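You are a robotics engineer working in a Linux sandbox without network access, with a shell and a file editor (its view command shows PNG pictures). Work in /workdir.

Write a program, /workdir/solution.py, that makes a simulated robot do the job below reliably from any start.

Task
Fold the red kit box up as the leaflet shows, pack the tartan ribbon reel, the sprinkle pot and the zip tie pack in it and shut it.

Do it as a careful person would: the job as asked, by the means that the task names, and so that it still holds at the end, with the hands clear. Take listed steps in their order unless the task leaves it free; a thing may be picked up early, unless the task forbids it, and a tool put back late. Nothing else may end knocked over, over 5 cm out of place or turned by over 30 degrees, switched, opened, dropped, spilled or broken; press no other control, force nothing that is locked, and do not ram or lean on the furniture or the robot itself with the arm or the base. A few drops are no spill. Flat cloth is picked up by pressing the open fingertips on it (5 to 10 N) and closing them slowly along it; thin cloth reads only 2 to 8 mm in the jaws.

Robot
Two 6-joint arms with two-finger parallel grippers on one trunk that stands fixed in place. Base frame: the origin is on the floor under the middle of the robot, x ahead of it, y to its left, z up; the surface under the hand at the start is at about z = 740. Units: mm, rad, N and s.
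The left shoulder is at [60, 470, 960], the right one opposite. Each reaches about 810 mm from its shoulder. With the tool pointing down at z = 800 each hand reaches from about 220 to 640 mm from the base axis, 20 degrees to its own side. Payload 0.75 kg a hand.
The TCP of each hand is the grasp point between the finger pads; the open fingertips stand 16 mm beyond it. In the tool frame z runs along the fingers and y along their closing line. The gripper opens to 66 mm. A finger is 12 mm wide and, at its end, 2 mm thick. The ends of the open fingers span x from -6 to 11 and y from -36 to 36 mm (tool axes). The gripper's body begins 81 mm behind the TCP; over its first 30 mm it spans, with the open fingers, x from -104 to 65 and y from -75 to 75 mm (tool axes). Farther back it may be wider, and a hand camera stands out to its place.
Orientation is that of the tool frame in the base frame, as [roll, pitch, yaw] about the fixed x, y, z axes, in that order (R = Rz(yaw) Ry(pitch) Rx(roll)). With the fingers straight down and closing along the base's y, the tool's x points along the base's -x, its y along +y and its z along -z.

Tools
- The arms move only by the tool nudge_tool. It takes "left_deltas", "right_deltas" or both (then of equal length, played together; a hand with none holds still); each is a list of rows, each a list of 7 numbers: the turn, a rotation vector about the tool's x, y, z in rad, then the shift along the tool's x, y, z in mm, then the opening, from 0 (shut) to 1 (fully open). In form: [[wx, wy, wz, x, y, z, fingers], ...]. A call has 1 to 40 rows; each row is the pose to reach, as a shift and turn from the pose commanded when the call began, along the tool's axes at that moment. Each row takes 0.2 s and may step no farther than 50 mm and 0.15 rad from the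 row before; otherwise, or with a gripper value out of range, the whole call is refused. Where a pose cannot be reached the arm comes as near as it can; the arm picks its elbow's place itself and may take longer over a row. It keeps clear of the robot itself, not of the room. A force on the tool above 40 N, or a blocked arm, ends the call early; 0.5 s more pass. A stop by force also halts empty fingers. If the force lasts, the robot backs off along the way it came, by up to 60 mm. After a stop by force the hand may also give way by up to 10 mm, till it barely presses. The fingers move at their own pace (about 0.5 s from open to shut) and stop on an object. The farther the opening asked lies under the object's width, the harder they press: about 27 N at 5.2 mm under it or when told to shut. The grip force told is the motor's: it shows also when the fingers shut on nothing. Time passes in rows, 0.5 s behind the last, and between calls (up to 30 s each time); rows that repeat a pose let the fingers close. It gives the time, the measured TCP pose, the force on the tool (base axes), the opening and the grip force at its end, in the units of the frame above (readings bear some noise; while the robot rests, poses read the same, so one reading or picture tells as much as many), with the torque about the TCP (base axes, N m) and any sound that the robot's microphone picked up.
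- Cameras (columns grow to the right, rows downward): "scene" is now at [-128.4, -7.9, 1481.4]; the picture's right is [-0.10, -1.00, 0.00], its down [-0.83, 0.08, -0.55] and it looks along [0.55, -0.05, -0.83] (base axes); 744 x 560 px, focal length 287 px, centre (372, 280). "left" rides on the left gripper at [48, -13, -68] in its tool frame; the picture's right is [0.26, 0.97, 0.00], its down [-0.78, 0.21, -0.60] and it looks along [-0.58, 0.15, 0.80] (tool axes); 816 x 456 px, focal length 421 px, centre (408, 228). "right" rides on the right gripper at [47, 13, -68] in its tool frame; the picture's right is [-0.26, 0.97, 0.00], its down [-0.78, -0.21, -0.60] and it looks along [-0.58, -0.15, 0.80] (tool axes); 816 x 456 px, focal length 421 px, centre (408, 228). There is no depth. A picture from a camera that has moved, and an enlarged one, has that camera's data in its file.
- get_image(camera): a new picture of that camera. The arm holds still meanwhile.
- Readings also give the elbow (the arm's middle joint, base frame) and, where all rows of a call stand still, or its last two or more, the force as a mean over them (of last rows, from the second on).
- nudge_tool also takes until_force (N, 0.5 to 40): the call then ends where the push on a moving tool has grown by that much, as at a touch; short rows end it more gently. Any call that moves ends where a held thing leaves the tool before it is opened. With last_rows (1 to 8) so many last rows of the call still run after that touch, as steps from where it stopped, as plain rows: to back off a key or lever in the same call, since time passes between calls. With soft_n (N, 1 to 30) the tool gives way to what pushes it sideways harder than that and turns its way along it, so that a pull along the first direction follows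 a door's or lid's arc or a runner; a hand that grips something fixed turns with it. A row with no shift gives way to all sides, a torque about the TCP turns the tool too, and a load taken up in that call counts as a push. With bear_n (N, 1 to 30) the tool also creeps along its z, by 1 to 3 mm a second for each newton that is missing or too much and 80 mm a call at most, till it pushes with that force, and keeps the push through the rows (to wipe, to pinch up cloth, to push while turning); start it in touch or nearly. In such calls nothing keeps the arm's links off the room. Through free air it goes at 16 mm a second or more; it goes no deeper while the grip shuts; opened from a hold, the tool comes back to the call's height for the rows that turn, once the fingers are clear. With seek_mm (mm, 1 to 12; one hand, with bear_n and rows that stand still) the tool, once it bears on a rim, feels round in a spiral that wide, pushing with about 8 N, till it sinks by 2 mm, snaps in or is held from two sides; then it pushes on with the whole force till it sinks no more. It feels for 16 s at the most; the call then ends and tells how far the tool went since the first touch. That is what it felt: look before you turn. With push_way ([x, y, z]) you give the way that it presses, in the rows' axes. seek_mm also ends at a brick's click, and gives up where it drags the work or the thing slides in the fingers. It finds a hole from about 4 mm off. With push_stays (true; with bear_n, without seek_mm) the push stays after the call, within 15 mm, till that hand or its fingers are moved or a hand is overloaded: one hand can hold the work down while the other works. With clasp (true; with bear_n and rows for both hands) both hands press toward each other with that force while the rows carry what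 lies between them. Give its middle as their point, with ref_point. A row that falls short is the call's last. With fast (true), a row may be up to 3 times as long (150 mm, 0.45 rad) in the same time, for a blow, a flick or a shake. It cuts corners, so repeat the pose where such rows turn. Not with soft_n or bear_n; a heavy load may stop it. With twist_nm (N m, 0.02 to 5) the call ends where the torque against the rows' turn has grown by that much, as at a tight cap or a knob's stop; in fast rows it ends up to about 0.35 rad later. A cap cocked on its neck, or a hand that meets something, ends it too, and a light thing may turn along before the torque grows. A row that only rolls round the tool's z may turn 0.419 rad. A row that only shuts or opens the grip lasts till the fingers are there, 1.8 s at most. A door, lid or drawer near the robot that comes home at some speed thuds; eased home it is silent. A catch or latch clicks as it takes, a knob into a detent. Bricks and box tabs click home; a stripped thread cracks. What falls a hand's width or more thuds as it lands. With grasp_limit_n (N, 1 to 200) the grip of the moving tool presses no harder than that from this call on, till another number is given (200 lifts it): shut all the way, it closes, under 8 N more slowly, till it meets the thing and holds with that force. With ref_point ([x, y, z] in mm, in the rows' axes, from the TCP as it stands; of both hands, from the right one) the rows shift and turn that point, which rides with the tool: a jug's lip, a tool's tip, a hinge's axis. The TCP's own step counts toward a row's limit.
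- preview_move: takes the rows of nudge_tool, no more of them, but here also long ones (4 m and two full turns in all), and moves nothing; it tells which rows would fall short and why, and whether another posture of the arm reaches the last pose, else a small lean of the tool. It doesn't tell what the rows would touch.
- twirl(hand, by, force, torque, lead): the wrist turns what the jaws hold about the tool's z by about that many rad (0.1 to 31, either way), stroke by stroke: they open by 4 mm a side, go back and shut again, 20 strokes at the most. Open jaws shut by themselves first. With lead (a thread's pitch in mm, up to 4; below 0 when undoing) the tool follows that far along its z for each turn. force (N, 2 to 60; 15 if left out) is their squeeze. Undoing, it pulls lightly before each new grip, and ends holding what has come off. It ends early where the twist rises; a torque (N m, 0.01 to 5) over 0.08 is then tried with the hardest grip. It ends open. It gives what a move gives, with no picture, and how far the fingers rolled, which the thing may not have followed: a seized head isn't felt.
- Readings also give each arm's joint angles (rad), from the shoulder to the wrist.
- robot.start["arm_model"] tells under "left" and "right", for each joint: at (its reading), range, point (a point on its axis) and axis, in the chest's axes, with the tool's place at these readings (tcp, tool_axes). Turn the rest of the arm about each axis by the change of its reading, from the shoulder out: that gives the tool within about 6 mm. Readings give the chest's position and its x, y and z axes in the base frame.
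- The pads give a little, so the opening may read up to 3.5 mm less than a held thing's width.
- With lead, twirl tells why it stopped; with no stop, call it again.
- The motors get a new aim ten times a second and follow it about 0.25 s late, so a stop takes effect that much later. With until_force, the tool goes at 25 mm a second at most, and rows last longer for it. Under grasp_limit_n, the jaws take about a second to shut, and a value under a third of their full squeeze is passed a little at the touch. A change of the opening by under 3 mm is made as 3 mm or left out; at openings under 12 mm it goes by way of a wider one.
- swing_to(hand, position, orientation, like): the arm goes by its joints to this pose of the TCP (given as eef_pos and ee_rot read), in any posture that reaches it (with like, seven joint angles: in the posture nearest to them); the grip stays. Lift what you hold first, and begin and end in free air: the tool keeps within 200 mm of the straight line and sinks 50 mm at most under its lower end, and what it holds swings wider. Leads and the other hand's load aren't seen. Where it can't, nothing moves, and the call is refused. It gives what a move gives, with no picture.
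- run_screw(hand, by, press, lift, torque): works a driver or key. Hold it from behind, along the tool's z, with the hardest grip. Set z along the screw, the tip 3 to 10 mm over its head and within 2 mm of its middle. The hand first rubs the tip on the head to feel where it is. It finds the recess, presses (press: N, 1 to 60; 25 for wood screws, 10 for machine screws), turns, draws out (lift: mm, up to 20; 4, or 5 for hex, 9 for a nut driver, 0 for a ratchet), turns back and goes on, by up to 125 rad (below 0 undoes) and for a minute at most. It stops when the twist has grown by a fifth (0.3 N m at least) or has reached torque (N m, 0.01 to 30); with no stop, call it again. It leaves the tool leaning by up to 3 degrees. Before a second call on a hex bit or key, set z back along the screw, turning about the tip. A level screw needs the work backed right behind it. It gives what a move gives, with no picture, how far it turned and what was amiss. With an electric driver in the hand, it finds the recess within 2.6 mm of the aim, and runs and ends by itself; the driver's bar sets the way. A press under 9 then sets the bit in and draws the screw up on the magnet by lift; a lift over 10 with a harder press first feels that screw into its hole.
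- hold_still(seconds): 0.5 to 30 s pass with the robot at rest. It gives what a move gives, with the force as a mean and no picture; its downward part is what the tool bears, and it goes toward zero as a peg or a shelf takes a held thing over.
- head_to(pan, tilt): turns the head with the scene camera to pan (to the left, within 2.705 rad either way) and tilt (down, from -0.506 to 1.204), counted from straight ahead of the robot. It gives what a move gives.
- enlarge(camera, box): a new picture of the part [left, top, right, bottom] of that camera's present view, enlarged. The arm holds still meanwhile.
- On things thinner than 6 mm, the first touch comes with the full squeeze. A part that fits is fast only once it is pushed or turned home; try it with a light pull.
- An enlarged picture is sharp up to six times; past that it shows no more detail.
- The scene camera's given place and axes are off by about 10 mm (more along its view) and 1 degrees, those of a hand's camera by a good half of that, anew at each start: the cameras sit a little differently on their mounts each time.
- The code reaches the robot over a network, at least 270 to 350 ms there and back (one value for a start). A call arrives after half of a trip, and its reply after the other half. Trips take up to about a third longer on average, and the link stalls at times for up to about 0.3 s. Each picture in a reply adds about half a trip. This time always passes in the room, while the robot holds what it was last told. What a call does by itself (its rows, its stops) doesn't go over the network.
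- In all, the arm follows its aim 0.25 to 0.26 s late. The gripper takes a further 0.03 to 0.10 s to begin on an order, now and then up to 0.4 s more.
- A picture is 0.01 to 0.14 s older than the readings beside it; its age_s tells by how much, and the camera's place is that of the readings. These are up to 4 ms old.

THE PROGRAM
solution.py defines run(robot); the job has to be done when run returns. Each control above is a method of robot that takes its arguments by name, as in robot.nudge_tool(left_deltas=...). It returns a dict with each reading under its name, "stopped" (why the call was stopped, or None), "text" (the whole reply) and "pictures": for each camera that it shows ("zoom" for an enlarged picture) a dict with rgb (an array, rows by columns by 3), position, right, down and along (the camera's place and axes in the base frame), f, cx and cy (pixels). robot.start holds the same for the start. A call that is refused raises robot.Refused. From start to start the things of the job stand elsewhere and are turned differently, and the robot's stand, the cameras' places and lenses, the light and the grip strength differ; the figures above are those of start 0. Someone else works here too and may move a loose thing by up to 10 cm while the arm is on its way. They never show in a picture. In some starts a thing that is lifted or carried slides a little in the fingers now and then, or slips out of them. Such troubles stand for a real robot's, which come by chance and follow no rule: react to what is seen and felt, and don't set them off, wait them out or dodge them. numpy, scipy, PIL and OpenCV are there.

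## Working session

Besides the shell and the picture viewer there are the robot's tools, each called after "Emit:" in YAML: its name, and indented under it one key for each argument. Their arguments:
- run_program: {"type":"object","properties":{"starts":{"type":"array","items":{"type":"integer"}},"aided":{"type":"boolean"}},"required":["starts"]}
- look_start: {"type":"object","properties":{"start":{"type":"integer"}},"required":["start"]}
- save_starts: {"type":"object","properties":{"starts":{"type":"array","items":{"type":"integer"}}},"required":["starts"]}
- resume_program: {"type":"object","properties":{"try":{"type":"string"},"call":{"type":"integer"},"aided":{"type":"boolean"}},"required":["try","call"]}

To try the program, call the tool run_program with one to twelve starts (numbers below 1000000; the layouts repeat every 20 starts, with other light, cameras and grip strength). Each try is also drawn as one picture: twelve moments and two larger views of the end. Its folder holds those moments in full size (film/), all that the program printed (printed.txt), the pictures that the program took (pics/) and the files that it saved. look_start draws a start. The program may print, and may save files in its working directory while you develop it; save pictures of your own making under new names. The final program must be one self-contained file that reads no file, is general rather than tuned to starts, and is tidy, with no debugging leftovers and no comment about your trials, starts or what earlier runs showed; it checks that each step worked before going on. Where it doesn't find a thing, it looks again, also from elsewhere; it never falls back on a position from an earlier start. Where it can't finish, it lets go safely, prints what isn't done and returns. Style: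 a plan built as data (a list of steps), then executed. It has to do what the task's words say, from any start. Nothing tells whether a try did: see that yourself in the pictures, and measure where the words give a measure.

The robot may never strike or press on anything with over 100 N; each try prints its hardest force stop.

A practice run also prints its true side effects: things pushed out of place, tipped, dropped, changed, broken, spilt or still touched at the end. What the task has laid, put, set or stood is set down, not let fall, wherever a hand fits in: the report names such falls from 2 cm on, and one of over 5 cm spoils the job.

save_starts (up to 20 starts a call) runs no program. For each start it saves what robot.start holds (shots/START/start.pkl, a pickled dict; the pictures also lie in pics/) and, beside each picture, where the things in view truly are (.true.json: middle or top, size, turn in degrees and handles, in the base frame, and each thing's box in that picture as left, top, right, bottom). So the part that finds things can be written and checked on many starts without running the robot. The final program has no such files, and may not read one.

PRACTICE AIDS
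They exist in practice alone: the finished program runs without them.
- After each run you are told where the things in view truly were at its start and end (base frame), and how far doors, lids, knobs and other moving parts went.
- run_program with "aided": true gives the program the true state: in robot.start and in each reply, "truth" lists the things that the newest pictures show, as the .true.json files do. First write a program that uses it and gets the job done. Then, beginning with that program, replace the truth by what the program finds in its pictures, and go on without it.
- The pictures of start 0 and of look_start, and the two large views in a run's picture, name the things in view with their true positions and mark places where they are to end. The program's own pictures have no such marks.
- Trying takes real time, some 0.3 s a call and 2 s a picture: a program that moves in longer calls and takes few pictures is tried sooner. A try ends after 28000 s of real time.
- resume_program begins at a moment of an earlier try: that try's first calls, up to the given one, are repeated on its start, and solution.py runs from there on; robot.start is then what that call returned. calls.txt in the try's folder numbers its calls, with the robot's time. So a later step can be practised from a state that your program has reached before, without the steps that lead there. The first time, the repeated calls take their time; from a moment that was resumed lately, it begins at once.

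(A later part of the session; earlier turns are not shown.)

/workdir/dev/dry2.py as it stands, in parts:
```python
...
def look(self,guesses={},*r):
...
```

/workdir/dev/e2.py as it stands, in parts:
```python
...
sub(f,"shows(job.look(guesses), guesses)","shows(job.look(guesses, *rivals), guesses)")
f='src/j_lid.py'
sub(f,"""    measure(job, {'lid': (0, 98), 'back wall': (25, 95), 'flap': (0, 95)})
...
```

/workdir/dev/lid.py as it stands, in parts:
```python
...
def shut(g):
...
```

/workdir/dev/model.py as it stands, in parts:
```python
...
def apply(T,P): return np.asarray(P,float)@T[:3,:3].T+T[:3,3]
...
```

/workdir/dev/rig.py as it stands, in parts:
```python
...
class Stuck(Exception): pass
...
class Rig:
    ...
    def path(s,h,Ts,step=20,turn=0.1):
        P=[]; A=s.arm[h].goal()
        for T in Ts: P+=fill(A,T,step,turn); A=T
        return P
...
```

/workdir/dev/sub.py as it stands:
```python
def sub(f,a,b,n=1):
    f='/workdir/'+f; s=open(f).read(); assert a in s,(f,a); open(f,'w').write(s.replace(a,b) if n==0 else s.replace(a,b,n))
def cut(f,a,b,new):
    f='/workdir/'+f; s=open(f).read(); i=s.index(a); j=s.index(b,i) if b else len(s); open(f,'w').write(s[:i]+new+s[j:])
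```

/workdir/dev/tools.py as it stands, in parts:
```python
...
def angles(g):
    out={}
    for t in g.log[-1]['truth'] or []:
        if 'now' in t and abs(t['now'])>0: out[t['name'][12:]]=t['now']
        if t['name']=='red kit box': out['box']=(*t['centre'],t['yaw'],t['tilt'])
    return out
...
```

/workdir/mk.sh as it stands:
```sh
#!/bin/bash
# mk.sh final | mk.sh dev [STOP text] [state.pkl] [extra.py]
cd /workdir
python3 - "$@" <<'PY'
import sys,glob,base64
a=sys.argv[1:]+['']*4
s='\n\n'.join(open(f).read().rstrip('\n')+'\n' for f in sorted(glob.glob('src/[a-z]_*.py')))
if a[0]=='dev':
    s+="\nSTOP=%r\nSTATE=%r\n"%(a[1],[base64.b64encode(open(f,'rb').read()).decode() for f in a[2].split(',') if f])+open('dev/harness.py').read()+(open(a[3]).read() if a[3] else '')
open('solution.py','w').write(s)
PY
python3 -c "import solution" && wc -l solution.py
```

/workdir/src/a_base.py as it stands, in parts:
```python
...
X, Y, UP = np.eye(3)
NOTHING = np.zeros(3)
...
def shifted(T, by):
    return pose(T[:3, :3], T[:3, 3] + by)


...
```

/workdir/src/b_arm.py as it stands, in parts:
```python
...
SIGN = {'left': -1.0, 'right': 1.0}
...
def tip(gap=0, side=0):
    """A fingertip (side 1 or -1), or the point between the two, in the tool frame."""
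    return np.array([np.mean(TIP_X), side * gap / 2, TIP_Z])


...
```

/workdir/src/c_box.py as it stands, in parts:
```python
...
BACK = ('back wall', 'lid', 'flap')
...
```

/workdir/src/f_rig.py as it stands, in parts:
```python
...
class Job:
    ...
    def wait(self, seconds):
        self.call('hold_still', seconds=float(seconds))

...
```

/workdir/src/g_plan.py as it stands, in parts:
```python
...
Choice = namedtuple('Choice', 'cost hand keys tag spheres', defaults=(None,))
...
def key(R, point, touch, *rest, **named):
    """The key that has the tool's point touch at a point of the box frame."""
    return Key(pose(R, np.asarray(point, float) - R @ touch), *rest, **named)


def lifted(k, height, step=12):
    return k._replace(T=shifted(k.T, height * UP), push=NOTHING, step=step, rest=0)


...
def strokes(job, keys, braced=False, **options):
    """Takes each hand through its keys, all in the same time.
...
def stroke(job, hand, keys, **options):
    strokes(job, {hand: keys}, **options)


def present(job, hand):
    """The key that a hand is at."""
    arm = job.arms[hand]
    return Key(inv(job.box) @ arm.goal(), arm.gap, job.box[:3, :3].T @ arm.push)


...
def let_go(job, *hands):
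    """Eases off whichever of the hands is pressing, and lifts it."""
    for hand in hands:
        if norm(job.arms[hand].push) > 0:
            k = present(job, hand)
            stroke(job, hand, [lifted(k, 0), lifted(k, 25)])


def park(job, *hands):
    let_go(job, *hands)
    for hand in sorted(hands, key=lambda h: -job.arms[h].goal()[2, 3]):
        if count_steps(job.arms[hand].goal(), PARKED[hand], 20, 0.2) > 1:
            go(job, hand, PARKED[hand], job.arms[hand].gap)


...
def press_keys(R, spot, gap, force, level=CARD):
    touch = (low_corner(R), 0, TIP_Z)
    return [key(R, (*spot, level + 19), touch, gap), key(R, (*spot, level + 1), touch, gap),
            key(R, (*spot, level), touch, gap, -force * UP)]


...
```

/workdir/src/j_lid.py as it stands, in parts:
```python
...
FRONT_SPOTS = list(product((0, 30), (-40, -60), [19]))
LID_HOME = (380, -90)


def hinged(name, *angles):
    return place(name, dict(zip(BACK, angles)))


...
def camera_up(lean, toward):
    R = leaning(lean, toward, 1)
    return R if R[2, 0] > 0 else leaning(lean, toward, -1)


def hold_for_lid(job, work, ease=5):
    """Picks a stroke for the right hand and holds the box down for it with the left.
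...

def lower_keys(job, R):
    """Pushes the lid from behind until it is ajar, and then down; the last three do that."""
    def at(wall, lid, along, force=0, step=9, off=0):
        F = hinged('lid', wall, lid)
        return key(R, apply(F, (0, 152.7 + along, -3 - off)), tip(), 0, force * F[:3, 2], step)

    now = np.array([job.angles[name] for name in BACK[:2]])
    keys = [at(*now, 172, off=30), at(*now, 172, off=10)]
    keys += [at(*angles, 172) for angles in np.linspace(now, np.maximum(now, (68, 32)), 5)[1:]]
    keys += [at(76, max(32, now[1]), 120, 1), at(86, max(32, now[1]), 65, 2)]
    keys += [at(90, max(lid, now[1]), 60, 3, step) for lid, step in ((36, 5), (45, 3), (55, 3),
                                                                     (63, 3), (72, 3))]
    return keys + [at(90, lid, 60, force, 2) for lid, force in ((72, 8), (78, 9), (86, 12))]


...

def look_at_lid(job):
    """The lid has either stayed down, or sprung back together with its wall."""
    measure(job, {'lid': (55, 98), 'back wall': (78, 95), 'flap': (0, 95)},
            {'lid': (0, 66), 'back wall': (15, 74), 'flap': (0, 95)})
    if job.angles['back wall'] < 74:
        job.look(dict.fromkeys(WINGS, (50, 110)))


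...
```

View /tmp/shot.png

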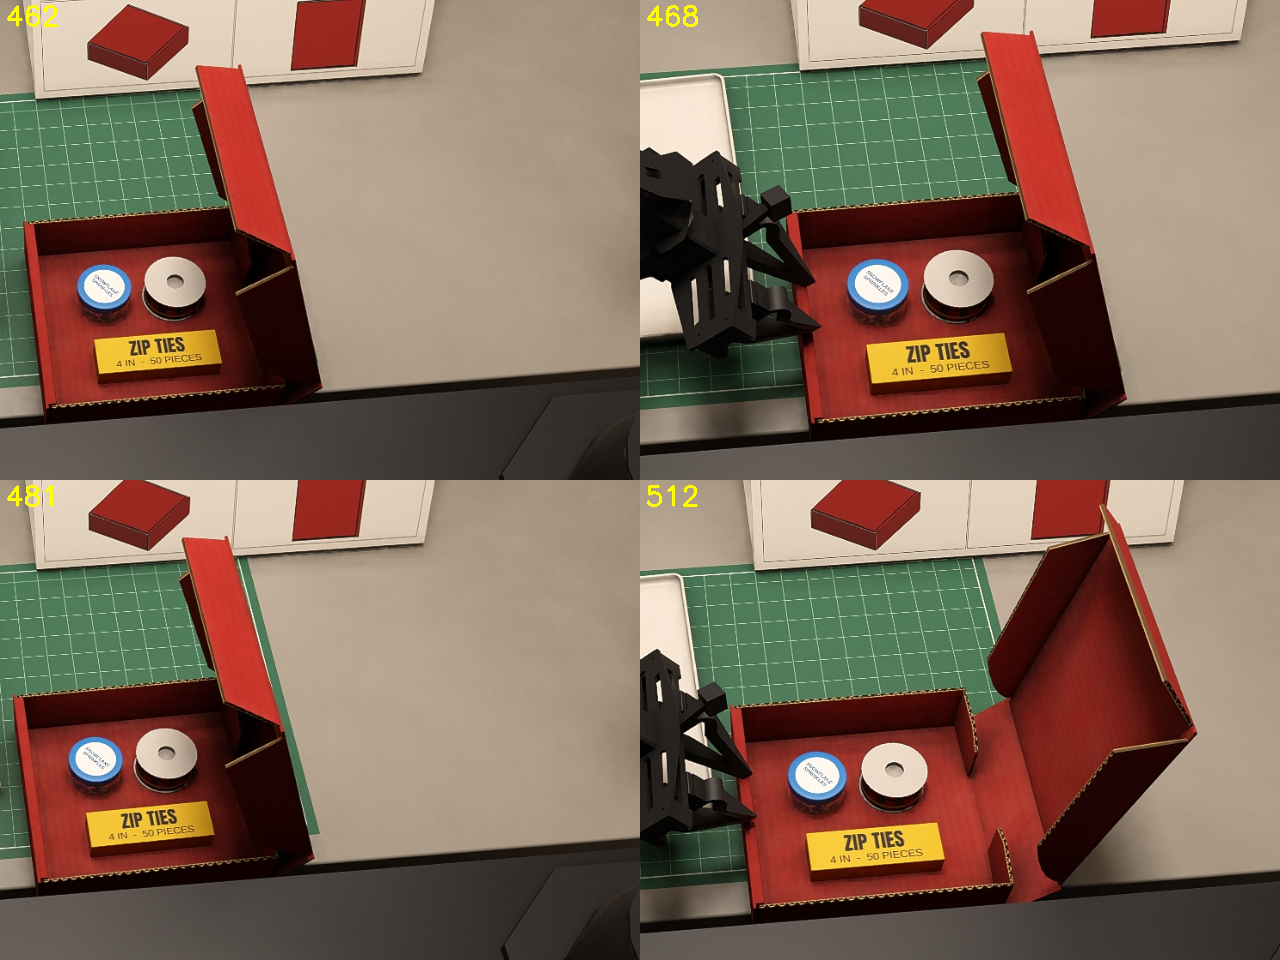

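```bash
cd /workdir && sed -n 140,413p src/g_plan.py
```

```text
        for vias, (height, (up, down)) in product(detours, legs.items()):
            vias = [shifted(E, max(0, height - E[2, 3]) * UP) for E in vias]
            if not (up and down and all(map(usable, vias))):
                continue
            postures, across = [ik(hand, E) for E in (up[-1], *vias, down[-1])], []
            for a, b in zip(postures, postures[1:]):
                n = max(np.abs(b - a).max() / 0.11, count_steps(fk(hand, a), fk(hand, b), 38, 0.125))
                across += [fk(hand, q) for q in np.linspace(a, b, int(n) + 2)[1:]]
            if all((spare(P) > (clear, 8)).all() for P in across[:-1]):
                return up + across, down[-2::-1] + [T]
    raise Stuck(f'there is no free way for the {hand} hand')


def go(job, hand, T, gap, check=None):
    """Takes a hand through free air to T; check is called before it comes down."""
    arm = job.arms[hand]
    if np.abs(arm.solve(T) - arm.q).max() < 0.06 and not arm.adrift:
        return stroke(job, hand, [Key(inv(job.box) @ T, gap, step=8)])
    across, down = route(job, hand, T, max(gap, arm.gap))
    path = [(P, arm.gap if k < 2 else gap, NOTHING) for k, P in enumerate(across + down)]
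    arm.trim = np.zeros(6)
    if check or arm.adrift:
        job.play({hand: path[:len(across)]})
        path = path[len(across):]
    if arm.adrift:
        job.swing(hand, arm.goal())
    if check:
        check()
    job.play({hand: path})


def reach(job, hand, keys, check=None):
    go(job, hand, job.box @ keys[0].T, keys[0].gap, check)


def strokes(job, keys, braced=False, **options):
    """Takes each hand through its keys, all in the same time.

    In a braced stroke of one hand, the other, which holds the box down, pushes against it.
    """
    paths = {}
    for hand in keys:
        arm = job.arms[hand]
        arm.trim, path = np.zeros(6), [(arm.goal(), arm.gap, arm.push)]
        for k in keys[hand]:
            (A, gap, push), T, force = path[-1], job.box @ k.T, job.box[:3, :3] @ k.push
            n = max(count_steps(A, T, k.step, k.step / 90), int(norm(force - push) / 6 + .99))
            path += [(between(A, T, t), gap + (k.gap - gap) * t, push + (force - push) * t)
                     for t in np.minimum(np.arange(1, n + 1 + k.rest) / n, 1)]
        paths[hand] = path[1:]
        if braced:
            holder = job.arms[OTHER[hand]]
            paths[holder.hand] = [
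                (holder.goal(), holder.gap, holder.push * UP - 0.6 * push * (X + Y))
                for *_, push in path[1:]]
    n = max(map(len, paths.values()))
    job.play({hand: [path[int(np.ceil((k + 1) * len(path) / n)) - 1] for k in range(n)]
              for hand, path in paths.items()}, **options)


def stroke(job, hand, keys, **options):
    strokes(job, {hand: keys}, **options)


def present(job, hand):
    """The key that a hand is at."""
    arm = job.arms[hand]
    return Key(inv(job.box) @ arm.goal(), arm.gap, job.box[:3, :3].T @ arm.push)


def shortfall(job, hand):
    """By how much the fingertips have fallen short of their goal, in the box frame."""
    goal, there = apply(job.arms[hand].goal(), tip()), apply(job.where(hand), tip())
    return job.box[:3, :3].T @ (goal - there)


def settle(job, hand, tolerance=2, tries=2):
    """Leans on the joints until the hand is where it is meant to be."""
    arm = job.arms[hand]
    for _ in range(tries):
        if norm(shortfall(job, hand)) < tolerance:
            break
        arm.trim = np.clip(arm.trim + arm.q - job.joints(hand), -.05, .05)
        job.play({hand: [(arm.goal(), arm.gap, arm.push)] * 2})


def let_go(job, *hands):
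    """Eases off whichever of the hands is pressing, and lifts it."""
    for hand in hands:
        if norm(job.arms[hand].push) > 0:
            k = present(job, hand)
            stroke(job, hand, [lifted(k, 0), lifted(k, 25)])


def park(job, *hands):
    let_go(job, *hands)
    for hand in sorted(hands, key=lambda h: -job.arms[h].goal()[2, 3]):
        if count_steps(job.arms[hand].goal(), PARKED[hand], 20, 0.2) > 1:
            go(job, hand, PARKED[hand], job.arms[hand].gap)


def back_off(job):
    """Frees both hands after a mishap and brings them to their parking places."""
    for hand, arm in job.arms.items():
        k = Key(inv(job.box) @ job.where(hand), FULL_GAP, rest=3)
        if job.where(hand)[2, 3] < 980:
            for keys in ([k, drawn_back(k, 45, 9)], [k, lifted(k, 45)], [k]):
                try:
                    stroke(job, hand, keys, grasp_limit_n=200)
                    break
                except Stuck:
                    arm.q = job.joints(hand)
    for hand in SIGN:
        try:
            park(job, hand)
        except Stuck:
            job.arms[hand].q = job.joints(hand)
        job.swing(hand, PARKED[hand])


def measure(job, guesses, *rivals):
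    """Looks at creases, and takes the hands out of the view until the first can be seen."""
    idle = [hand for hand in SIGN if not job.arms[hand].push.any()]
    for hands in ((), idle[:1], idle, SIGN):
        park(job, *hands)
        try:
            if shows(job.look(guesses, *rivals), guesses):
                return
        except Stuck:
            pass
    raise Stuck('the box cannot be made out')


# ---------------------------------------------------------------------------- holding and sliding

def press_keys(R, spot, gap, force, level=CARD):
    touch = (low_corner(R), 0, TIP_Z)
    return [key(R, (*spot, level + 19), touch, gap), key(R, (*spot, level + 1), touch, gap),
            key(R, (*spot, level), touch, gap, -force * UP)]


def holds(job, B, hands, spots):
    """The ways to hold the box down with open fingertips at one of the spots (x, y, force)."""
    room, found, lightest = Room(job, B), [], min(spot[2] for spot in spots)
    for hand, (*spot, force) in product(hands, spots):
        found += room.rank([
            Choice((lean / 45) ** 2 + (force - lightest) / 3, hand,
                   press_keys(leaning(lean, bearing(B, hand, spot) + swing, flip), spot, 60, force),
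                   spot)
            for lean, swing, flip in product((12, 24, 34, 44), (-45, -20, 0, 25), (1, -1))], 14)
    return sorted(found, key=lambda choice: choice.cost)


def make_way(job, choice):
    """Takes the other hand off if it stands where this choice needs room."""
    other = OTHER[choice.hand]
    let_go(job, *SIGN)
    if sphere_gap(job.arms[other].spheres(), choice.spheres) < 30:
        go(job, other, ASIDE[other], job.arms[other].gap)


def hold_down(job, hold):
    make_way(job, hold)
    reach(job, hold.hand, hold.keys, job.check_box)
    stroke(job, hold.hand, hold.keys[1:3])
    job.check_box()


def sliders(job, goal):
    """Where to press to slide the box: with one hand if it needn't turn, or else with both."""
    room, arrived, ranked = Room(job, job.box), Room(job, goal), []
    reaches = {'left': (-30, -65) + (-130, -180) * int(job.angles['front wall'] < 5),
               'right': (30, 65) + (130, 230) * int(job.angles['back wall'] < 5)}
    turning = abs(heading(inv(job.box) @ goal)) > 0.1
    for hand, ys in reaches.items():
        choices = []
        for spot, lean, swing, flip in product(product((-55, 0, 55), ys), (8, 20, 28, 36, 44),
                                               (-45, -20, 0, 30), (1, -1)):
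            R = leaning(lean, bearing(job.box, hand, spot) + swing, flip)
            cost = (lean / 30) ** 2 + (-abs(spot[1]) if turning else np.hypot(*spot)) / 150
            choices.append(Choice(cost, hand, press_keys(R, spot, 0, 11), spot))
        ranked.append(room.rank(filter(None, map(arrived.rate, choices)), 40))
    if turning:
        return list(filter(None, best_pair(*ranked)[1:]))
    return sorted(ranked[0] + ranked[1], key=lambda choice: choice.cost)[:1]


def slide(job, goal, choices):
    """Slides the box over the table under the fingertips."""
    hands, start = [choice.hand for choice in choices], job.box
    make_way(job, choices[0])
    park(job, *(hand for hand in SIGN if hand not in hands))
    for choice in choices:
        reach(job, choice.hand, choice.keys, job.check_box if choice is choices[-1] else None)
    strokes(job, {choice.hand: choice.keys[1:] for choice in choices})
    for _ in range(3):
        if len(hands) == 1:
            goal = pose(job.box[:3, :3], goal[:3, 3])
        way = line(np.eye(4), inv(job.box) @ goal, 25, 0.1)
        grips = {hand: present(job, hand) for hand in hands}
        if not all(Room(job, goal, NAMES, 0).rate(Choice(0, hand, [k], None))
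                   for hand, k in grips.items()):
            break
        strokes(job, {hand: [k._replace(T=M @ k.T, step=12) for M in way]
                      for hand, k in grips.items()})
        job.box = goal
        job.look()
        if count_steps(job.box, goal, 4, 0.02) == 1 or count_steps(job.box, start, 4, 0.02) == 1:
            break
    eased = {hand: k._replace(T=shifted(k.T, -shortfall(job, hand) * (1, 1, 0)))
             for hand in hands for k in [present(job, hand)]}
    strokes(job, {hand: [k._replace(push=k.push / 2), lifted(k, 0), lifted(k, 25)]
                  for hand, k in eased.items()})


def arrange(job, home, planner, later={}, ease=1.5, enough=9):
    """Gives the planner's choices, after sliding the box near home if that serves them.

    later holds crease angles that also need room; ease is what it is worth not to slide.
    With each try the box may come closer to the things around it.
    """
    def remoteness(B):
        turned = heading(B) % 360 - 180
        return (((B[0, 3] - home[0]) / 28) ** 2 + ((B[1, 3] - home[1]) / 70) ** 2
                + (turned / 7) ** 2)

    def clearance(B):
        room = Room(job, B)
        return min(room.box_gap(job.angles), room.box_gap({**job.angles, **later}))

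    def better_place(yaws):
        best, effort, goal, tried = plan[0] + remoteness(job.box) - ease, plan[0], None, 0
        grid = product(home[0] + np.arange(-90, 31, 15), home[1] + np.arange(-180, 31, 12), yaws)
        for B in sorted((on_table(*spot) for spot in grid), key=remoteness):
            if effort < enough and remoteness(B) + effort > best or tried > 24 and best < np.inf:
                break
            if remoteness(B) < best and clearance(B) > least + 4:
                there, tried = planner(B)[0], tried + 1
                cost = there + remoteness(B) + max(0, 14 - clearance(B)) / 3
                if cost < best:
                    best, effort, goal = cost, there, B
        return goal

    least = max(1 - 4 * job.attempt, -10)
    for _ in range(2):
        plan = planner(job.box) if clearance(job.box) > least else (np.inf,)
        now = heading(job.box) % 360
        for yaws in ([now if abs(now - yaw) < 2 else yaw for yaw in range(150, 201, 10)], [now]):
            goal = better_place(yaws)
            choices = goal is not None and sliders(job, goal)
            if choices:
                slide(job, goal, choices)
                plan = planner(job.box)
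            if choices or goal is None:
                break
        if plan[0] < np.inf:
            return plan[1:]
    raise Stuck('the hands find no postures for it')


def askew(offset):
    """The cost of pushing along a line that misses the holding hand by this much."""
    return (offset / 20) ** 2 if abs(offset) < 45 else np.inf


def with_holder(job, work, touch, hands, spots, mismatch=lambda a, b: 0, least=4):
    """A planner for a stroke of one hand while the other holds the box down."""
    def planner(B):
        ranked = Room(job, B, touch, least).rank(work(B) if callable(work) else work)
        helpers = [hand for hand in hands if any(choice.hand != hand for choice in ranked)]
        return best_pair(ranked, holds(job, B, helpers, spots), mismatch)
    return planner
```

```bash
cd /workdir && cat dev/sub.py && cat > /tmp/e1.py <<'E'
import sys; sys.path.insert(0,'dev')
from sub import *
cut('src/j_lid.py','def lower_keys(job, R):','def look_at_lid(job):','''def lid_key(R, wall, lid, along, force=0, step=9, off=0):
    F = hinged('lid', wall, lid)
    return key(R, apply(F, (0, 152.7 + along, -3 - off)), tip(), 0, force * F[:3, 2], step)


def lower_keys(job, R):
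    """Pushes the lid from behind until it is ajar, and then down; the last four do that.

    A lid that has been shut before folds more readily than its wall, and its wings would
    land on the back ears; so it is pushed close to the wall.
    """
    at, now = partial(lid_key, R), np.array([job.angles[name] for name in BACK[:2]])
    if now[1] < 25:
        keys = [at(*now, 172, off=30), at(*now, 172, off=10)]
        keys += [at(*both, 172) for both in np.linspace(now, np.maximum(now, (68, 32)), 5)[1:]]
        keys += [at(76, 32, 120, 1), at(86, 32, 65, 2), at(90, 36, 60, 3, 5), at(90, 55, 60, 3, 3)]
    else:
        keys = [at(*now, 25, off=30), at(*now, 25, off=10)]
        keys += [at(*both, 25, 4, 4) for both in np.linspace(now, (90, now[1] + 5), 4)]
    return keys + [at(90, lid, 60, force, step) for lid, force, step in (
        (63, 3, 3), (AJAR, 3, 3), (AJAR, 8, 2), (78, 9, 2), (86, 12, 2))]


def flap_keys(job, R):
    """Comes down in front of the flap, pushes it in over the inner wall and comes off it."""
    def at(angle, offset, push=NOTHING, step=9):
        edge = apply(hinged('flap', 90, AJAR, angle), (0, 389, 0))
        return key(R, edge + offset, tip(), 40, push, step)

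    now = job.angles['flap']
    before = [at(now, (0, -22, -8)), at(now, (0, -6, -10))]
    before.insert(0, lifted(before[0], 78 - before[0].T[2, 3], 9))
    push = [at(angle, -8 * UP, 7 * Y, 4) for angle in np.linspace(now + 5, 85, 3)]
    push.append(key(R, (0, -87, 63), tip(), 40, 6 * Y, 4))
    return before, push, [key(R, (0, *point), tip(), 40) for point in ((-104, 66), (-110, 85))]


def look_ajar(job, *flaps):
    """The angles of lid and flap while the right hand holds them half shut."""
    unheld, job.angles = job.angles, {**job.angles, 'back wall': 90, 'lid': AJAR}
    try:
        job.look(*({'lid': (45, 88), 'flap': span} for span in flaps))
        return job.angles['lid'], job.angles['flap']
    finally:
        job.angles = unheld


def guide_flap(job, ajar, braced, before, push):
    """Sets the lid just high enough for the flap to pass the front wall, and pushes that in."""
    def raised(k):
        return k._replace(T=shifted(k.T, rise * UP))

    rise = 0
    for higher in range(3):
        for _ in range(3):
            stroke(job, 'right', [raised(ajar)._replace(rest=1)])
            lid, _ = look_ajar(job, (30, 70))
            if lid < 57:
                raise Stuck('the lid catches on something')
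            if -3 < lid + higher - AJAR < 1.5:
                break
            rise += np.clip(lid + higher - AJAR, -3, 6)
        stroke(job, 'left', before[1:])
        strokes(job, {'left': push, 'right': [raised(braced)]})
        if look_ajar(job, (10, 65), (80, 115))[1] > 70:
            return
        stroke(job, 'left', before[:1])
    raise Stuck('the flap stays outside')


def shut_lid(job):
    """The right hand brings the lid down while the left guides the flap in behind the front."""
    pusher, guide = hold_for_lid(job, [
        Choice(abs(lean - 48) / 10 + abs(toward - 90) / 30, 'right',
               lower_keys(job, camera_up(lean, toward)), None)
        for lean, toward in product((40, 48, 55), (90, 70, 50))])
    R, held = camera_up(30, guide.tag), present(job, 'left')
    before, push, out = flap_keys(job, R)
    stroke(job, 'right', pusher.keys[1:-4])
    stroke(job, 'left', [lifted(held, 0), lifted(held, 6), before[0]])
    guide_flap(job, *pusher.keys[-4:-2], before, push)
    stroke(job, 'right', pusher.keys[-2:])
    press = press_keys(R, (0, -78), 40, 20, 54.5)
    stroke(job, 'left', [*out, lifted(press[0], 10), *press[1:]])
    job.angles.update(zip(BACK, (90, 92, 86)))
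    let_go(job, 'right', 'left')
    park(job, *SIGN)
    job.wait(3)


''')
sub('src/j_lid.py',"LID_HOME = (380, -90)\n","LID_HOME = (380, -90)\nAJAR = 72\n")
E
python3 /tmp/e1.py && ./mk.sh dev "" runs/107_start139/state_408.pkl,runs/107_start139/state_445.pkl,runs/107_start139/state_463.pkl,runs/107_start135/state_383.pkl; ls runs/107_start135/ | grep state | tr '\n' ' '; grep "SHUT" runs/107_start13?/log.txt | cut -c1-80; sed -n '408,409p;445,446p' runs/107_start139/calls.txt | cut -c1-100
```

```text
def sub(f,a,b,n=1):
    f='/workdir/'+f; s=open(f).read(); assert a in s,(f,a); open(f,'w').write(s.replace(a,b) if n==0 else s.replace(a,b,n))
def cut(f,a,b,new):
    f='/workdir/'+f; s=open(f).read(); i=s.index(a); j=s.index(b,i) if b else len(s); open(f,'w').write(s[:i]+new+s[j:])
2466 solution.py
state_0.pkl state_122.pkl state_139.pkl state_160.pkl state_171.pkl state_184.pkl state_212.pkl state_237.pkl state_283.pkl state_296.pkl state_304.pkl state_315.pkl state_327.pkl state_338.pkl state_346.pkl state_359.pkl state_371.pkl state_383.pkl state_59.pkl state_90.pkl runs/107_start130/log.txt:SHUT THE LID try 0 call 514 t 1337
runs/107_start131/log.txt:SHUT THE LID try 0 call 351 t 998
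runs/107_start132/log.txt:SHUT THE LID try 0 call 432 t 1196
runs/107_start133/log.txt:SHUT THE LID try 0 call 418 t 1170
runs/107_start134/log.txt:SHUT THE LID try 0 call 364 t 1033
runs/107_start135/log.txt:SHUT THE LID try 0 call 383 t 1089
runs/107_start136/log.txt:SHUT THE LID try 0 call 375 t 1091
runs/107_start137/log.txt:SHUT THE LID try 0 call 414 t 1157
runs/107_start138/log.txt:SHUT THE LID try 0 call 375 t 1048
runs/107_start139/log.txt:SHUT THE LID try 0 call 408 t 1062
runs/107_start139/log.txt:SHUT THE LID try 1 call 445 t 1180
runs/107_start139/log.txt:SHUT THE LID try 2 call 463 t 1221
runs/107_start139/log.txt:SHUT THE LID try 3 call 508 t 1354
runs/107_start139/log.txt:SHUT THE LID try 4 call 536 t 1421
408 1062.4 s enlarge
409 1068.0 s nudge_tool
445 1180.8 s enlarge
446 1184.5 s nudge_tool
```

Emit:
resume_program:
  try: "107_start139"
  call: 408
  aided: true

```text
start 139: the program ran to its end; ended at 1407 s after 149 calls; force stops 1, the hardest at 40 N; side effects: none; picture: runs/108_start139/film.png
truly, at the start (base frame, mm): red kit box middle [439.0, -287.0, 741.0], turned 179.0 degrees; tartan ribbon reel middle [375.0, 73.0, 756.0], turned -87.0 degrees; red kit box inside top [439.0, -289.0, 743.0], turned 179.0 degrees; sprinkle pot middle [460.0, 77.0, 757.0], turned -87.0 degrees; zip tie pack middle [544.0, 81.0, 754.0], turned -87.0 degrees; trims tray middle [465.0, 77.0, 746.0], turned -87.0 degrees; red kit box inner wall middle [444.0, -103.0, 741.0], turned to 0.0 degrees (shut 90.0, open 0.0); red kit box right side middle [317.0, -284.0, 741.0], turned to 0.0 degrees (shut 90.0, open 0.0); red kit box right front ear middle [320.0, -156.0, 741.0], turned to -0.0 degrees (shut 90.0, open 0.0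); red kit box front wall middle [442.0, -160.0, 741.0], turned to -0.0 degrees (shut 90.0, open 0.0); red kit box wall top middle [443.0, -131.0, 741.0], turned to -0.0 degrees (shut 90.0, open 0.0); towel middle [530.0, 283.0, 761.0], its own corners [[664.0, 297.0, 742.0], [591.0, 345.0, 741.0], [395.0, 219.0, 763.0], [521.0, 298.0, 783.0]], 21% lying open; red kit box right back ear middle [314.0, -411.0, 741.0], turned to 0.0 degrees (shut 90.0, open 0.0); red kit box back wall middle [436.0, -414.0, 741.0], turned to -0.0 degrees (shut 90.0, open 0.0); red kit box left side middle [561.0, -290.0, 741.0], turned to 0.0 degrees (shut 90.0, open 0.0); red kit box left front ear middle [564.0, -163.0, 741.0], turned to -0.0 degrees (shut 90.0, open 0.0)
truly, at the end (base frame, mm): red kit box middle [327.0, -204.0, 741.0], turned -177.0 degrees; tartan ribbon reel middle [363.0, -230.0, 755.0], turned -162.0 degrees; sprinkle pot middle [359.0, -159.0, 756.0], turned -137.0 degrees; zip tie pack middle [291.0, -206.0, 753.0], turned -87.0 degrees; red kit box back wall middle [332.0, -306.0, 767.0], turned to 86.6 degrees (shut 90.0, open 0.0); towel middle [530.0, 283.0, 761.0], its own corners [[664.0, 297.0, 742.0], [591.0, 345.0, 741.0], [395.0, 219.0, 763.0], [521.0, 298.0, 783.0]], 21% lying open; red kit box lid middle [327.0, -213.0, 811.0], turned to 82.2 degrees (shut 90.0, open 0.0); red kit box right lid wing middle [236.0, -211.0, 792.0], turned to 91.9 degrees (shut 90.0, open 0.0); red kit box left lid wing middle [418.0, -201.0, 792.0], turned to 92.5 degrees (shut 90.0, open 0.0); red kit box right side middle [230.0, -209.0, 767.0], turned to 90.0 degrees (shut 90.0, open 0.0); red kit box left side middle [423.0, -198.0, 767.0], turned to 90.1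 degrees (shut 90.0, open 0.0); red t-shirt middle [574.0, -853.0, 772.0], its own corners (two of the hem, then the upper outer ends) [[570.0, -774.0, 741.0], [578.0, -846.0, 741.0], [476.0, -902.0, 741.0], [651.0, -798.0, 741.0]], the middle of its top edge [551.0, -937.0, 745.0], 21% lying open
truly, parts that move: red kit box inner wall turns from 90 (shut) to 0 (open) degrees: 0 at the start, -0.1 to 109 on the way, 89.7 at the end; red kit box right side turns from 90 (shut) to 0 (open) degrees: 0 at the start, 0 to 153.9 on the way, 90 at the end; red kit box right front ear turns from 90 (shut) to 0 (open) degrees: -0 at the start, -51.4 to 121.9 on the way, 89.6 at the end; red kit box front wall turns from 90 (shut) to 0 (open) degrees: -0 at the start, -0 to 90.4 on the way, 89.4 at the end; red kit box wall top turns from 90 (shut) to 0 (open) degrees: -0 at the start, -0.1 to 97.5 on the way, 89.5 at the end; red kit box right back ear turns from 90 (shut) to 0 (open) degrees: 0 at the start, -51.9 to 118 on the way, 89.4 at the end; red kit box back wall turns from 90 (shut) to 0 (open) degrees: -0 at the start, -0.1 to 90.5 on the way, 86.6 at the end; red kit box left side turns from 90 (shut) to 0 (open) degrees: 0 at the start, 0 to 162.5 on the way, 90.1 at the end
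Trying to shut the lid: the flap stays outside.
Trying to shut the lid: the flap stays outside.
Trying to shut the lid: the flap stays outside.
Trying to shut the lid: the hands find no postures for it.
Trying to shut the lid: the hands find no postures for it.
NOT DONE shut the lid
```

Emit:
resume_program:
  try: "107_start139"
  call: 445
  aided: true

```text
start 139: the program ran to its end; ended at 1867 s after 271 calls; force stops 0; side effects: none; picture: runs/109_start139/film.png
truly, at the start (base frame, mm): red kit box middle [439.0, -287.0, 741.0], turned 179.0 degrees; tartan ribbon reel middle [375.0, 73.0, 756.0], turned -87.0 degrees; red kit box inside top [439.0, -289.0, 743.0], turned 179.0 degrees; sprinkle pot middle [460.0, 77.0, 757.0], turned -87.0 degrees; zip tie pack middle [544.0, 81.0, 754.0], turned -87.0 degrees; trims tray middle [465.0, 77.0, 746.0], turned -87.0 degrees; red kit box inner wall middle [444.0, -103.0, 741.0], turned to 0.0 degrees (shut 90.0, open 0.0); red kit box right side middle [317.0, -284.0, 741.0], turned to 0.0 degrees (shut 90.0, open 0.0); red kit box right front ear middle [320.0, -156.0, 741.0], turned to -0.0 degrees (shut 90.0, open 0.0); red kit box front wall middle [442.0, -160.0, 741.0], turned to -0.0 degrees (shut 90.0, open 0.0); red kit box wall top middle [443.0, -131.0, 741.0], turned to -0.0 degrees (shut 90.0, open 0.0); towel middle [530.0, 283.0, 761.0], its own corners [[664.0, 297.0, 742.0], [591.0, 345.0, 741.0], [395.0, 219.0, 763.0], [521.0, 298.0, 783.0]], 21% lying open; red kit box right back ear middle [314.0, -411.0, 741.0], turned to 0.0 degrees (shut 90.0, open 0.0); red kit box back wall middle [436.0, -414.0, 741.0], turned to -0.0 degrees (shut 90.0, open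 0.0); red kit box left side middle [561.0, -290.0, 741.0], turned to 0.0 degrees (shut 90.0, open 0.0); red kit box left front ear middle [564.0, -163.0, 741.0], turned to -0.0 degrees (shut 90.0, open 0.0)
truly, at the end (base frame, mm): red kit box middle [348.0, -204.0, 741.0], turned -160.0 degrees; tartan ribbon reel middle [387.0, -218.0, 755.0], turned -147.0 degrees; red kit box inside top [349.0, -206.0, 743.0], turned -160.0 degrees; sprinkle pot middle [365.0, -148.0, 756.0], turned -122.0 degrees; zip tie pack middle [310.0, -216.0, 753.0], turned -72.0 degrees; red kit box right lid wing middle [287.0, -308.0, 869.0], turned to 90.2 degrees (shut 90.0, open 0.0); red kit box lid middle [381.0, -296.0, 873.0], turned to 56.6 degrees (shut 90.0, open 0.0); red kit box lid flap middle [362.0, -244.0, 967.0], turned to 58.6 degrees (shut 90.0, open 0.0); red kit box right back ear middle [317.0, -321.0, 767.0], turned to 87.4 degrees (shut 90.0, open 0.0); red kit box back wall middle [387.0, -314.0, 762.0], turned to 54.1 degrees (shut 90.0, open 0.0); red kit box left lid wing middle [459.0, -247.0, 869.0], turned to 94.8 degrees (shut 90.0, open 0.0); towel middle [530.0, 283.0, 761.0], its own corners [[664.0, 297.0, 742.0], [591.0, 345.0, 741.0], [395.0, 219.0, 763.0], [521.0, 298.0, 783.0]], 21% lying open; red kit box left back ear middle [445.0, -275.0, 767.0], turned to 88.5 degrees (shut 90.0, open 0.0); red kit box right side middle [257.0, -236.0, 767.0], turned to 89.9 degrees (shut 90.0, open 0.0); red t-shirt middle [574.0, -853.0, 772.0], its own corners (two of the hem, then the upper outer ends) [[570.0, -774.0, 741.0], [578.0, -846.0, 741.0], [476.0, -902.0, 741.0], [651.0, -798.0, 741.0]], the middle of its top edge [551.0, -937.0, 745.0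], 21% lying open
truly, parts that move: red kit box inner wall turns from 90 (shut) to 0 (open) degrees: 0 at the start, 0 to 85.9 on the way, 84.4 at the end; red kit box right side turns from 90 (shut) to 0 (open) degrees: 0 at the start, 0 to 90 on the way, 89.9 at the end; red kit box right front ear turns from 90 (shut) to 0 (open) degrees: -0 at the start, -0 to 89.6 on the way, 89.6 at the end; red kit box front wall turns from 90 (shut) to 0 (open) degrees: -0 at the start, -0 to 89.8 on the way, 89.5 at the end; red kit box wall top turns from 90 (shut) to 0 (open) degrees: -0 at the start, -0 to 94.8 on the way, 94.8 at the end; red kit box right back ear turns from 90 (shut) to 0 (open) degrees: 0 at the start, 0 to 90 on the way, 87.4 at the end; red kit box back wall turns from 90 (shut) to 0 (open) degrees: -0 at the start, -0 to 90.5 on the way, 54.1 at the end; red kit box left side turns from 90 (shut) to 0 (open) degrees: 0 at the start, 0 to 90.1 on the way, 90.1 at the end
Trying to shut the lid: the flap stays outside.
Trying to shut the lid: the flap stays outside.
Trying to shut the lid: the flap stays outside.
Trying to shut the lid: the flap stays outside.
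Trying to shut the lid: the flap stays outside.
NOT DONE shut the lid
```

Emit:
resume_program:
  try: "107_start139"
  call: 463
  aided: true

```text
start 139: the program ran to its end; ended at 1736 s after 233 calls; force stops 1, the hardest at 48 N; side effects: none; picture: runs/110_start139/film.png
truly, at the start (base frame, mm): red kit box middle [439.0, -287.0, 741.0], turned 179.0 degrees; tartan ribbon reel middle [375.0, 73.0, 756.0], turned -87.0 degrees; red kit box inside top [439.0, -289.0, 743.0], turned 179.0 degrees; sprinkle pot middle [460.0, 77.0, 757.0], turned -87.0 degrees; zip tie pack middle [544.0, 81.0, 754.0], turned -87.0 degrees; trims tray middle [465.0, 77.0, 746.0], turned -87.0 degrees; red kit box inner wall middle [444.0, -103.0, 741.0], turned to 0.0 degrees (shut 90.0, open 0.0); red kit box right side middle [317.0, -284.0, 741.0], turned to 0.0 degrees (shut 90.0, open 0.0); red kit box right front ear middle [320.0, -156.0, 741.0], turned to -0.0 degrees (shut 90.0, open 0.0); red kit box front wall middle [442.0, -160.0, 741.0], turned to -0.0 degrees (shut 90.0, open 0.0); red kit box wall top middle [443.0, -131.0, 741.0], turned to -0.0 degrees (shut 90.0, open 0.0); towel middle [530.0, 283.0, 761.0], its own corners [[664.0, 297.0, 742.0], [591.0, 345.0, 741.0], [395.0, 219.0, 763.0], [521.0, 298.0, 783.0]], 21% lying open; red kit box right back ear middle [314.0, -411.0, 741.0], turned to 0.0 degrees (shut 90.0, open 0.0); red kit box back wall middle [436.0, -414.0, 741.0], turned to -0.0 degrees (shut 90.0, open 0.0); red kit box left side middle [561.0, -290.0, 741.0], turned to 0.0 degrees (shut 90.0, open 0.0); red kit box left front ear middle [564.0, -163.0, 741.0], turned to -0.0 degrees (shut 90.0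, open 0.0)
truly, at the end (base frame, mm): red kit box middle [325.0, -240.0, 741.0], turned -172.0 degrees; tartan ribbon reel middle [361.0, -259.0, 755.0], turned -159.0 degrees; red kit box inside top [325.0, -241.0, 743.0], turned -172.0 degrees; sprinkle pot middle [352.0, -184.0, 756.0], turned -134.0 degrees; zip tie pack middle [286.0, -240.0, 753.0], turned -83.0 degrees; red kit box lid middle [338.0, -336.0, 873.0], turned to 56.6 degrees (shut 90.0, open 0.0); red kit box lid flap middle [331.0, -282.0, 968.0], turned to 57.5 degrees (shut 90.0, open 0.0); red kit box right lid wing middle [244.0, -329.0, 869.0], turned to 90.6 degrees (shut 90.0, open 0.0); red kit box left lid wing middle [425.0, -304.0, 869.0], turned to 93.2 degrees (shut 90.0, open 0.0); red kit box back wall middle [341.0, -355.0, 762.0], turned to 54.1 degrees (shut 90.0, open 0.0); red kit box right back ear middle [271.0, -348.0, 767.0], turned to 87.4 degrees (shut 90.0, open 0.0); red kit box left back ear middle [406.0, -328.0, 767.0], turned to 88.6 degrees (shut 90.0, open 0.0); towel middle [530.0, 283.0, 761.0], its own corners [[664.0, 297.0, 742.0], [591.0, 345.0, 741.0], [395.0, 219.0, 763.0], [521.0, 298.0, 783.0]], 21% lying open; red kit box right side middle [229.0, -253.0, 767.0], turned to 89.9 degrees (shut 90.0, open 0.0); red kit box left side middle [420.0, -226.0, 767.0], turned to 90.1 degrees (shut 90.0, open 0.0); red t-shirt middle [574.0, -853.0, 772.0], its own corners (two of the hem, then the upper outer ends) [[570.0, -774.0, 741.0], [578.0, -846.0, 741.0], [476.0, -902.0, 741.0], [651.0, -798.0, 741.0]], the middle of its top edge [551.0, -937.0, 745.0], 21% lying open
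truly, parts that move: red kit box inner wall turns from 90 (shut) to 0 (open) degrees: 0 at the start, 0 to 86.7 on the way, 86.7 at the end; red kit box right side turns from 90 (shut) to 0 (open) degrees: 0 at the start, 0 to 90 on the way, 89.9 at the end; red kit box right front ear turns from 90 (shut) to 0 (open) degrees: -0 at the start, -0 to 89.6 on the way, 89.6 at the end; red kit box front wall turns from 90 (shut) to 0 (open) degrees: -0 at the start, -0 to 90.3 on the way, 89.5 at the end; red kit box wall top turns from 90 (shut) to 0 (open) degrees: -0 at the start, -0 to 92.6 on the way, 92.5 at the end; red kit box right back ear turns from 90 (shut) to 0 (open) degrees: 0 at the start, 0 to 92.9 on the way, 87.4 at the end; red kit box back wall turns from 90 (shut) to 0 (open) degrees: -0 at the start, -0 to 90.1 on the way, 54.1 at the end; red kit box left side turns from 90 (shut) to 0 (open) degrees: 0 at the start, 0 to 90.1 on the way, 90.1 at the end
Trying to shut the lid: the flap stays outside.
Trying to shut the lid: the flap stays outside.
Trying to shut the lid: the flap stays outside.
Trying to shut the lid: the flap stays outside.
Trying to shut the lid: the flap stays outside.
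NOT DONE shut the lid
```

```bash
cd /workdir && sed -E 's/ (wt|iw)[?=][0-9/]+//g' runs/108_start139/detail.txt | cut -c1-200 | head -32; echo; sed -E 's/ (wt|iw)[?=][0-9/]+//g' runs/109_start139/detail.txt | cut -c1-200 | head -20;  echo; sed -E 's/ (wt|iw)[?=][0-9/]+//g' runs/110_start139/detail.txt | cut -c1-200 | head -20
```

```text
SHUT THE LID try 0 call 409 t 1062
  plan 409 r 1.5 None l 2.5 -100 cpu 0.6
410 nudg t1069 | l17 at 0 -96 77 short 0 1 -0 push 0 0 0 F 4 -8 4 gap 40 grip 0.1
  look 411 306 -131 184.9 err 0.2 -0.6 0.1 
412 nudg t1070 | l1 at -0 -94 77 short 1 -0 -0 push 0 0 0 F 3 -7 3 gap 40 grip 0.0
413 nudg t1072 | l7 at 2 -96 56 short -2 1 1 push 0 0 -15 F -1 4 18 gap 40 grip 0.6
  look 414 306 -131 184.9 err 0.3 -0.5 0.1 
415 nudg t1078 | l0 at 3 -96 56 short -2 1 1 push 0 0 -15 F -2 4 18 gap 40 grip 0.9 | r17 at 1 311 88 short -1 -0 1 push 0 0 0 F 1 -1 4 gap 0 grip 21.3
416 nudg t1086 | l0 at 3 -96 56 short -2 2 2 push 0 0 -15 F -2 3 18 gap 40 grip 0.7 | r40 at 1 81 157 short -1 -31 -73 push -0 -1 -3 F -1 2 4 gap 0 grip 21.3
417 nudg t1091 | l0 at 3 -96 56 short -2 2 2 push 0 0 -15 F -1 2 17 gap 40 grip 0.8 | r19 at 1 50 83 short -1 -0 1 push -0 -1 -3 F 7 5 10 gap 0 grip 20.3
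418 nudg t1094 | l9 at -0 -141 66 short 0 0 0 push 0 0 0 F -4 9 -7 gap 40 grip 0.1 | r0 at 1 50 82 short -1 1 1 push -0 -1 -3 F 4 2 5 gap 0 grip 20.8
419 nudg t1095 | r5 at 1 46 73 short -1 -0 2 push 0 -1 -3 F 6 2 6 gap 0 grip 20.9
  look 420 304 -131 184.9 err -1.4 -0.6 0.1 l=74/74 f=50/47
421 nudg t1097 | r2 at 1 46 77 short -1 -0 1 push -0 -1 -3 F -7 -1 -5 gap 0 grip 21.2
  look 422 303 -129 184.7 err -1.7 -0.2 0.1 l=71/70 f=50/47
423 nudg t1100 | l4 at 1 -125 78 short -1 1 1 push 0 0 0 F 4 -9 1 gap 40 grip 0.0 | r0 at 0 48 77 short -1 -0 1 push 0 -1 -3 F -7 -1 -5 gap 0 grip 20.9
424 nudg t1103 | l13 at -0 -85 64 short 0 -2 -1 push -0 6 0 F 5 -14 0 gap 40 grip 0.1 | r13 at -0 48 79 short 0 -2 -2 push 0 -2 -8 F -3 4 2 gap 0 grip 21.3
  look 425 304 -127 184.5 err -1.3 -0.3 0.0 l=68/67 f?53/111
426 nudg t1107 | l7 at -0 -140 65 short 0 0 1 push 0 0 0 F -5 9 -4 gap 40 grip 0.2 | r0 at 3 48 79 short -2 -0 -1 push 0 -2 -8 F -3 -0 1 gap 0 grip 21.2
427 nudg t1108 | r2 at -0 45 81 short 0 1 -4 push -0 -1 -3 F 5 3 4 gap 0 grip 21.3
  look 428 304 -126 185.0 err -1.4 -0.9 0.3 l=67/67 f=62/59
429 nudg t1110 | r3 at 0 45 74 short -0 1 1 push -0 -1 -3 F 6 1 6 gap 0 grip 21.1
  look 430 305 -125 184.9 err -1.6 -0.9 -0.1 l=75/74 f=61/59
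431 nudg t1112 | r3 at 1 44 79 short -1 2 -1 push -0 -1 -3 F -3 -1 -6 gap 0 grip 21.6
  look 432 305 -123 185.0 err -1.4 -0.2 -0.0 l=70/69 f=62/59
433 nudg t1115 | l4 at 0 -125 79 short -0 1 0 push 0 0 0 F 6 -9 1 gap 40 grip 0.0 | r0 at 1 47 79 short -0 2 -1 push -0 -1 -3 F -2 0 -5 gap 0 grip 21.7
434 nudg t1118 | l13 at 0 -86 63 short -0 -1 0 push 0 6 0 F 5 -13 -0 gap 40 grip 0.4 | r13 at 0 45 79 short -0 1 -1 push -0 -2 -8 F 4 7 12 gap 0 grip 21.3
  look 435 306 -122 184.9 err -1.0 -0.2 0.1 l=69/69 f?53/111
436 nudg t1121 | l7 at -0 -140 65 short 0 -0 1 push 0 0 0 F -6 10 -5 gap 40 grip 0.0 | r0 at 1 47 75 short -0 0 3 push 0 -2 -8 F 2 2 6 gap 0 grip 20.6
437 nudg t1123 | r2 at 1 47 75 short -1 -1 3 push 0 -1 -3 F 7 2 4 gap 0 grip 21.0
  look 438 306 -123 184.8 err -1.1 -1.4 0.1 l=74/74 f=65/63
439 nudg t1125 | r3 at 1 47 81 short -1 -1 1 push -0 -1 -3 F -7 -3 -6 gap 0 grip 21.3

SHUT THE LID try 0 call 446 t 1181
  plan 446 r 1.5 None l 2.3 -90 cpu 0.5
447 nudg t1185 | l6 at 2 -91 83 short -2 -2 -0 push 0 0 0 F 1 0 -7 gap 40 grip 0.0
448 nudg t1186 | l1 at -1 -96 76 short 1 1 0 push 0 0 0 F 1 -1 2 gap 40 grip 0.1
449 nudg t1188 | l6 at -0 -96 56 short 0 1 2 push 0 0 -15 F -3 6 16 gap 40 grip 0.1
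  look 450 306 -149 183.5 err 0.1 -0.8 0.2
451 nudg t1193 | l0 at 0 -96 56 short 0 2 2 push 0 0 -15 F -3 5 17 gap 40 grip 0.0 | r17 at -1 180 51 short 1 1 0 push 0 0 0 F 4 1 4 gap 0 grip 21.4
452 nudg t1201 | l0 at 0 -97 56 short 0 2 2 push 0 0 -15 F -1 3 17 gap 40 grip 0.0 | r37 at 1 51 83 short -1 -1 1 push 0 -1 -3 F 0 2 -7 gap 0 grip 21.3
453 nudg t1204 | l10 at 1 -143 64 short -1 0 1 push 0 0 0 F -4 8 -6 gap 40 grip 0.0 | r0 at -1 50 84 short 1 0 -1 push 0 -1 -3 F 2 1 -5 gap 0 grip 21.0
454 nudg t1206 | r5 at 0 46 74 short -0 -0 1 push -0 -1 -3 F 3 3 6 gap 0 grip 21.0
  look 455 304 -153 183.4 err -1.3 -5.0 0.2 l=74/78 f=48/46
456 nudg t1208 | r3 at 3 47 76 short -3 -1 1 push -0 -1 -3 F -4 -2 -5 gap 0 grip 21.3
  look 457 304 -153 183.3 err -1.2 -4.0 0.2 l=72/76 f=48/46
458 nudg t1211 | l5 at 1 -128 83 short -1 1 0 push 0 0 0 F 5 -10 2 gap 40 grip 0.0 | r0 at 3 48 76 short -4 -2 1 push 0 -1 -3 F -2 -1 -6 gap 0 grip 20.9
459 nudg t1214 | l14 at 1 -84 66 short -1 -3 -3 push 0 6 0 F 4 -15 1 gap 40 grip 0.3 | r14 at 3 48 78 short -3 -2 -1 push 0 -2 -8 F -4 3 1 gap 0 grip 20.9
  look 460 304 -151 183.2 err -1.3 -2.8 0.2 l=71/74 f?46/108
461 nudg t1218 | l7 at 0 -143 65 short -0 0 1 push 0 0 0 F -5 10 -5 gap 40 grip 0.1 | r0 at 4 48 77 short -4 -1 -1 push 0 -2 -8 F -3 0 -2 gap 0 grip 21.3
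462 nudg t1219 | r2 at 4 47 77 short -4 -1 0 push -0 -1 -3 F 2 3 -2 gap 0 grip 21.8
  look 463 303 -155 183.3 err -1.3 -3.8 0.2 l=72/76 f=59/57
464 nudg t1222 | l5 at -0 -128 84 short 0 1 -1 push 0 0 0 F 5 -10 2 gap 40 grip 0.2 | r0 at 3 43 77 short -4 -1 -0 push -0 -1 -3 F 1 2 -1 gap 0 grip 21.0

SHUT THE LID try 0 call 464 t 1223
  plan 464 r 1.7 None l 1.8 -90 cpu 0.5
465 nudg t1230 | l18 at -1 -96 78 short 1 1 -1 push 0 0 0 F 5 -8 3 gap 40 grip 0.0
  look 466 312 -147 180.8 err 0.3 -4.9 0.3
467 nudg t1232 | l1 at -2 -94 77 short 1 -0 -0 push 0 0 0 F 4 -7 4 gap 40 grip 0.0
468 nudg t1234 | l7 at 1 -96 56 short -1 1 1 push 0 0 -15 F -4 4 17 gap 40 grip 0.0
  look 469 312 -144 180.9 err 0.1 -1.8 0.4
470 nudg t1238 | l0 at 1 -93 56 short -1 1 1 push 0 0 -15 F -4 4 17 gap 40 grip 0.3 | r17 at 2 153 77 short -2 1 2 push 0 0 0 F -2 1 4 gap 0 grip 19.7
471 nudg t1245 | l0 at 0 -93 56 short -1 2 2 push 0 0 -15 F -2 2 18 gap 40 grip 0.1 | r30 at 0 51 83 short -0 -0 1 push -0 -1 -3 F 1 2 -6 gap 0 grip 19.8
472 nudg t1248 | l10 at 0 -145 65 short -0 1 1 push 0 0 0 F -6 9 -5 gap 40 grip 0.1 | r0 at -1 49 84 short 1 1 -0 push -0 -1 -3 F 2 1 -6 gap 0 grip 19.9
473 nudg t1250 | r5 at -0 46 74 short 0 0 2 push -0 -1 -3 F 6 3 6 gap 0 grip 20.0
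  look 474 311 -146 181.3 err -1.3 -5.2 0.1 l=74/78 f=48/45
475 nudg t1252 | r2 at -0 47 77 short 0 -1 1 push -0 -1 -3 F -3 -1 -6 gap 0 grip 19.8
  look 476 311 -145 181.3 err -1.3 -4.0 0.2 l=72/76 f=48/45
477 nudg t1255 | l5 at 0 -129 86 short -0 1 -1 push 0 0 0 F 6 -9 2 gap 40 grip 0.1 | r0 at -1 48 77 short 1 -1 0 push 0 -1 -3 F -3 -2 -6 gap 0 grip 19.5
478 nudg t1258 | l14 at 1 -84 66 short -1 -3 -3 push -0 6 0 F 5 -13 1 gap 40 grip 0.1 | r14 at -1 47 78 short 1 -1 -1 push 0 -2 -8 F -3 2 0 gap 0 grip 20.3
  look 479 312 -146 181.0 err -1.0 -5.0 0.1 l=70/75 f?42/108
480 nudg t1262 | l7 at -0 -144 65 short 0 -0 1 push 0 0 0 F -6 10 -5 gap 40 grip 0.0 | r0 at 1 44 78 short 0 0 -1 push 0 -2 -8 F -3 0 -2 gap 0 grip 20.5
481 nudg t1263 | r2 at 0 47 77 short -0 -1 -0 push -0 -1 -3 F -7 -3 -6 gap 0 grip 19.3
  look 482 310 -151 181.0 err -1.5 -4.6 0.1 l=72/76 f=60/58
```

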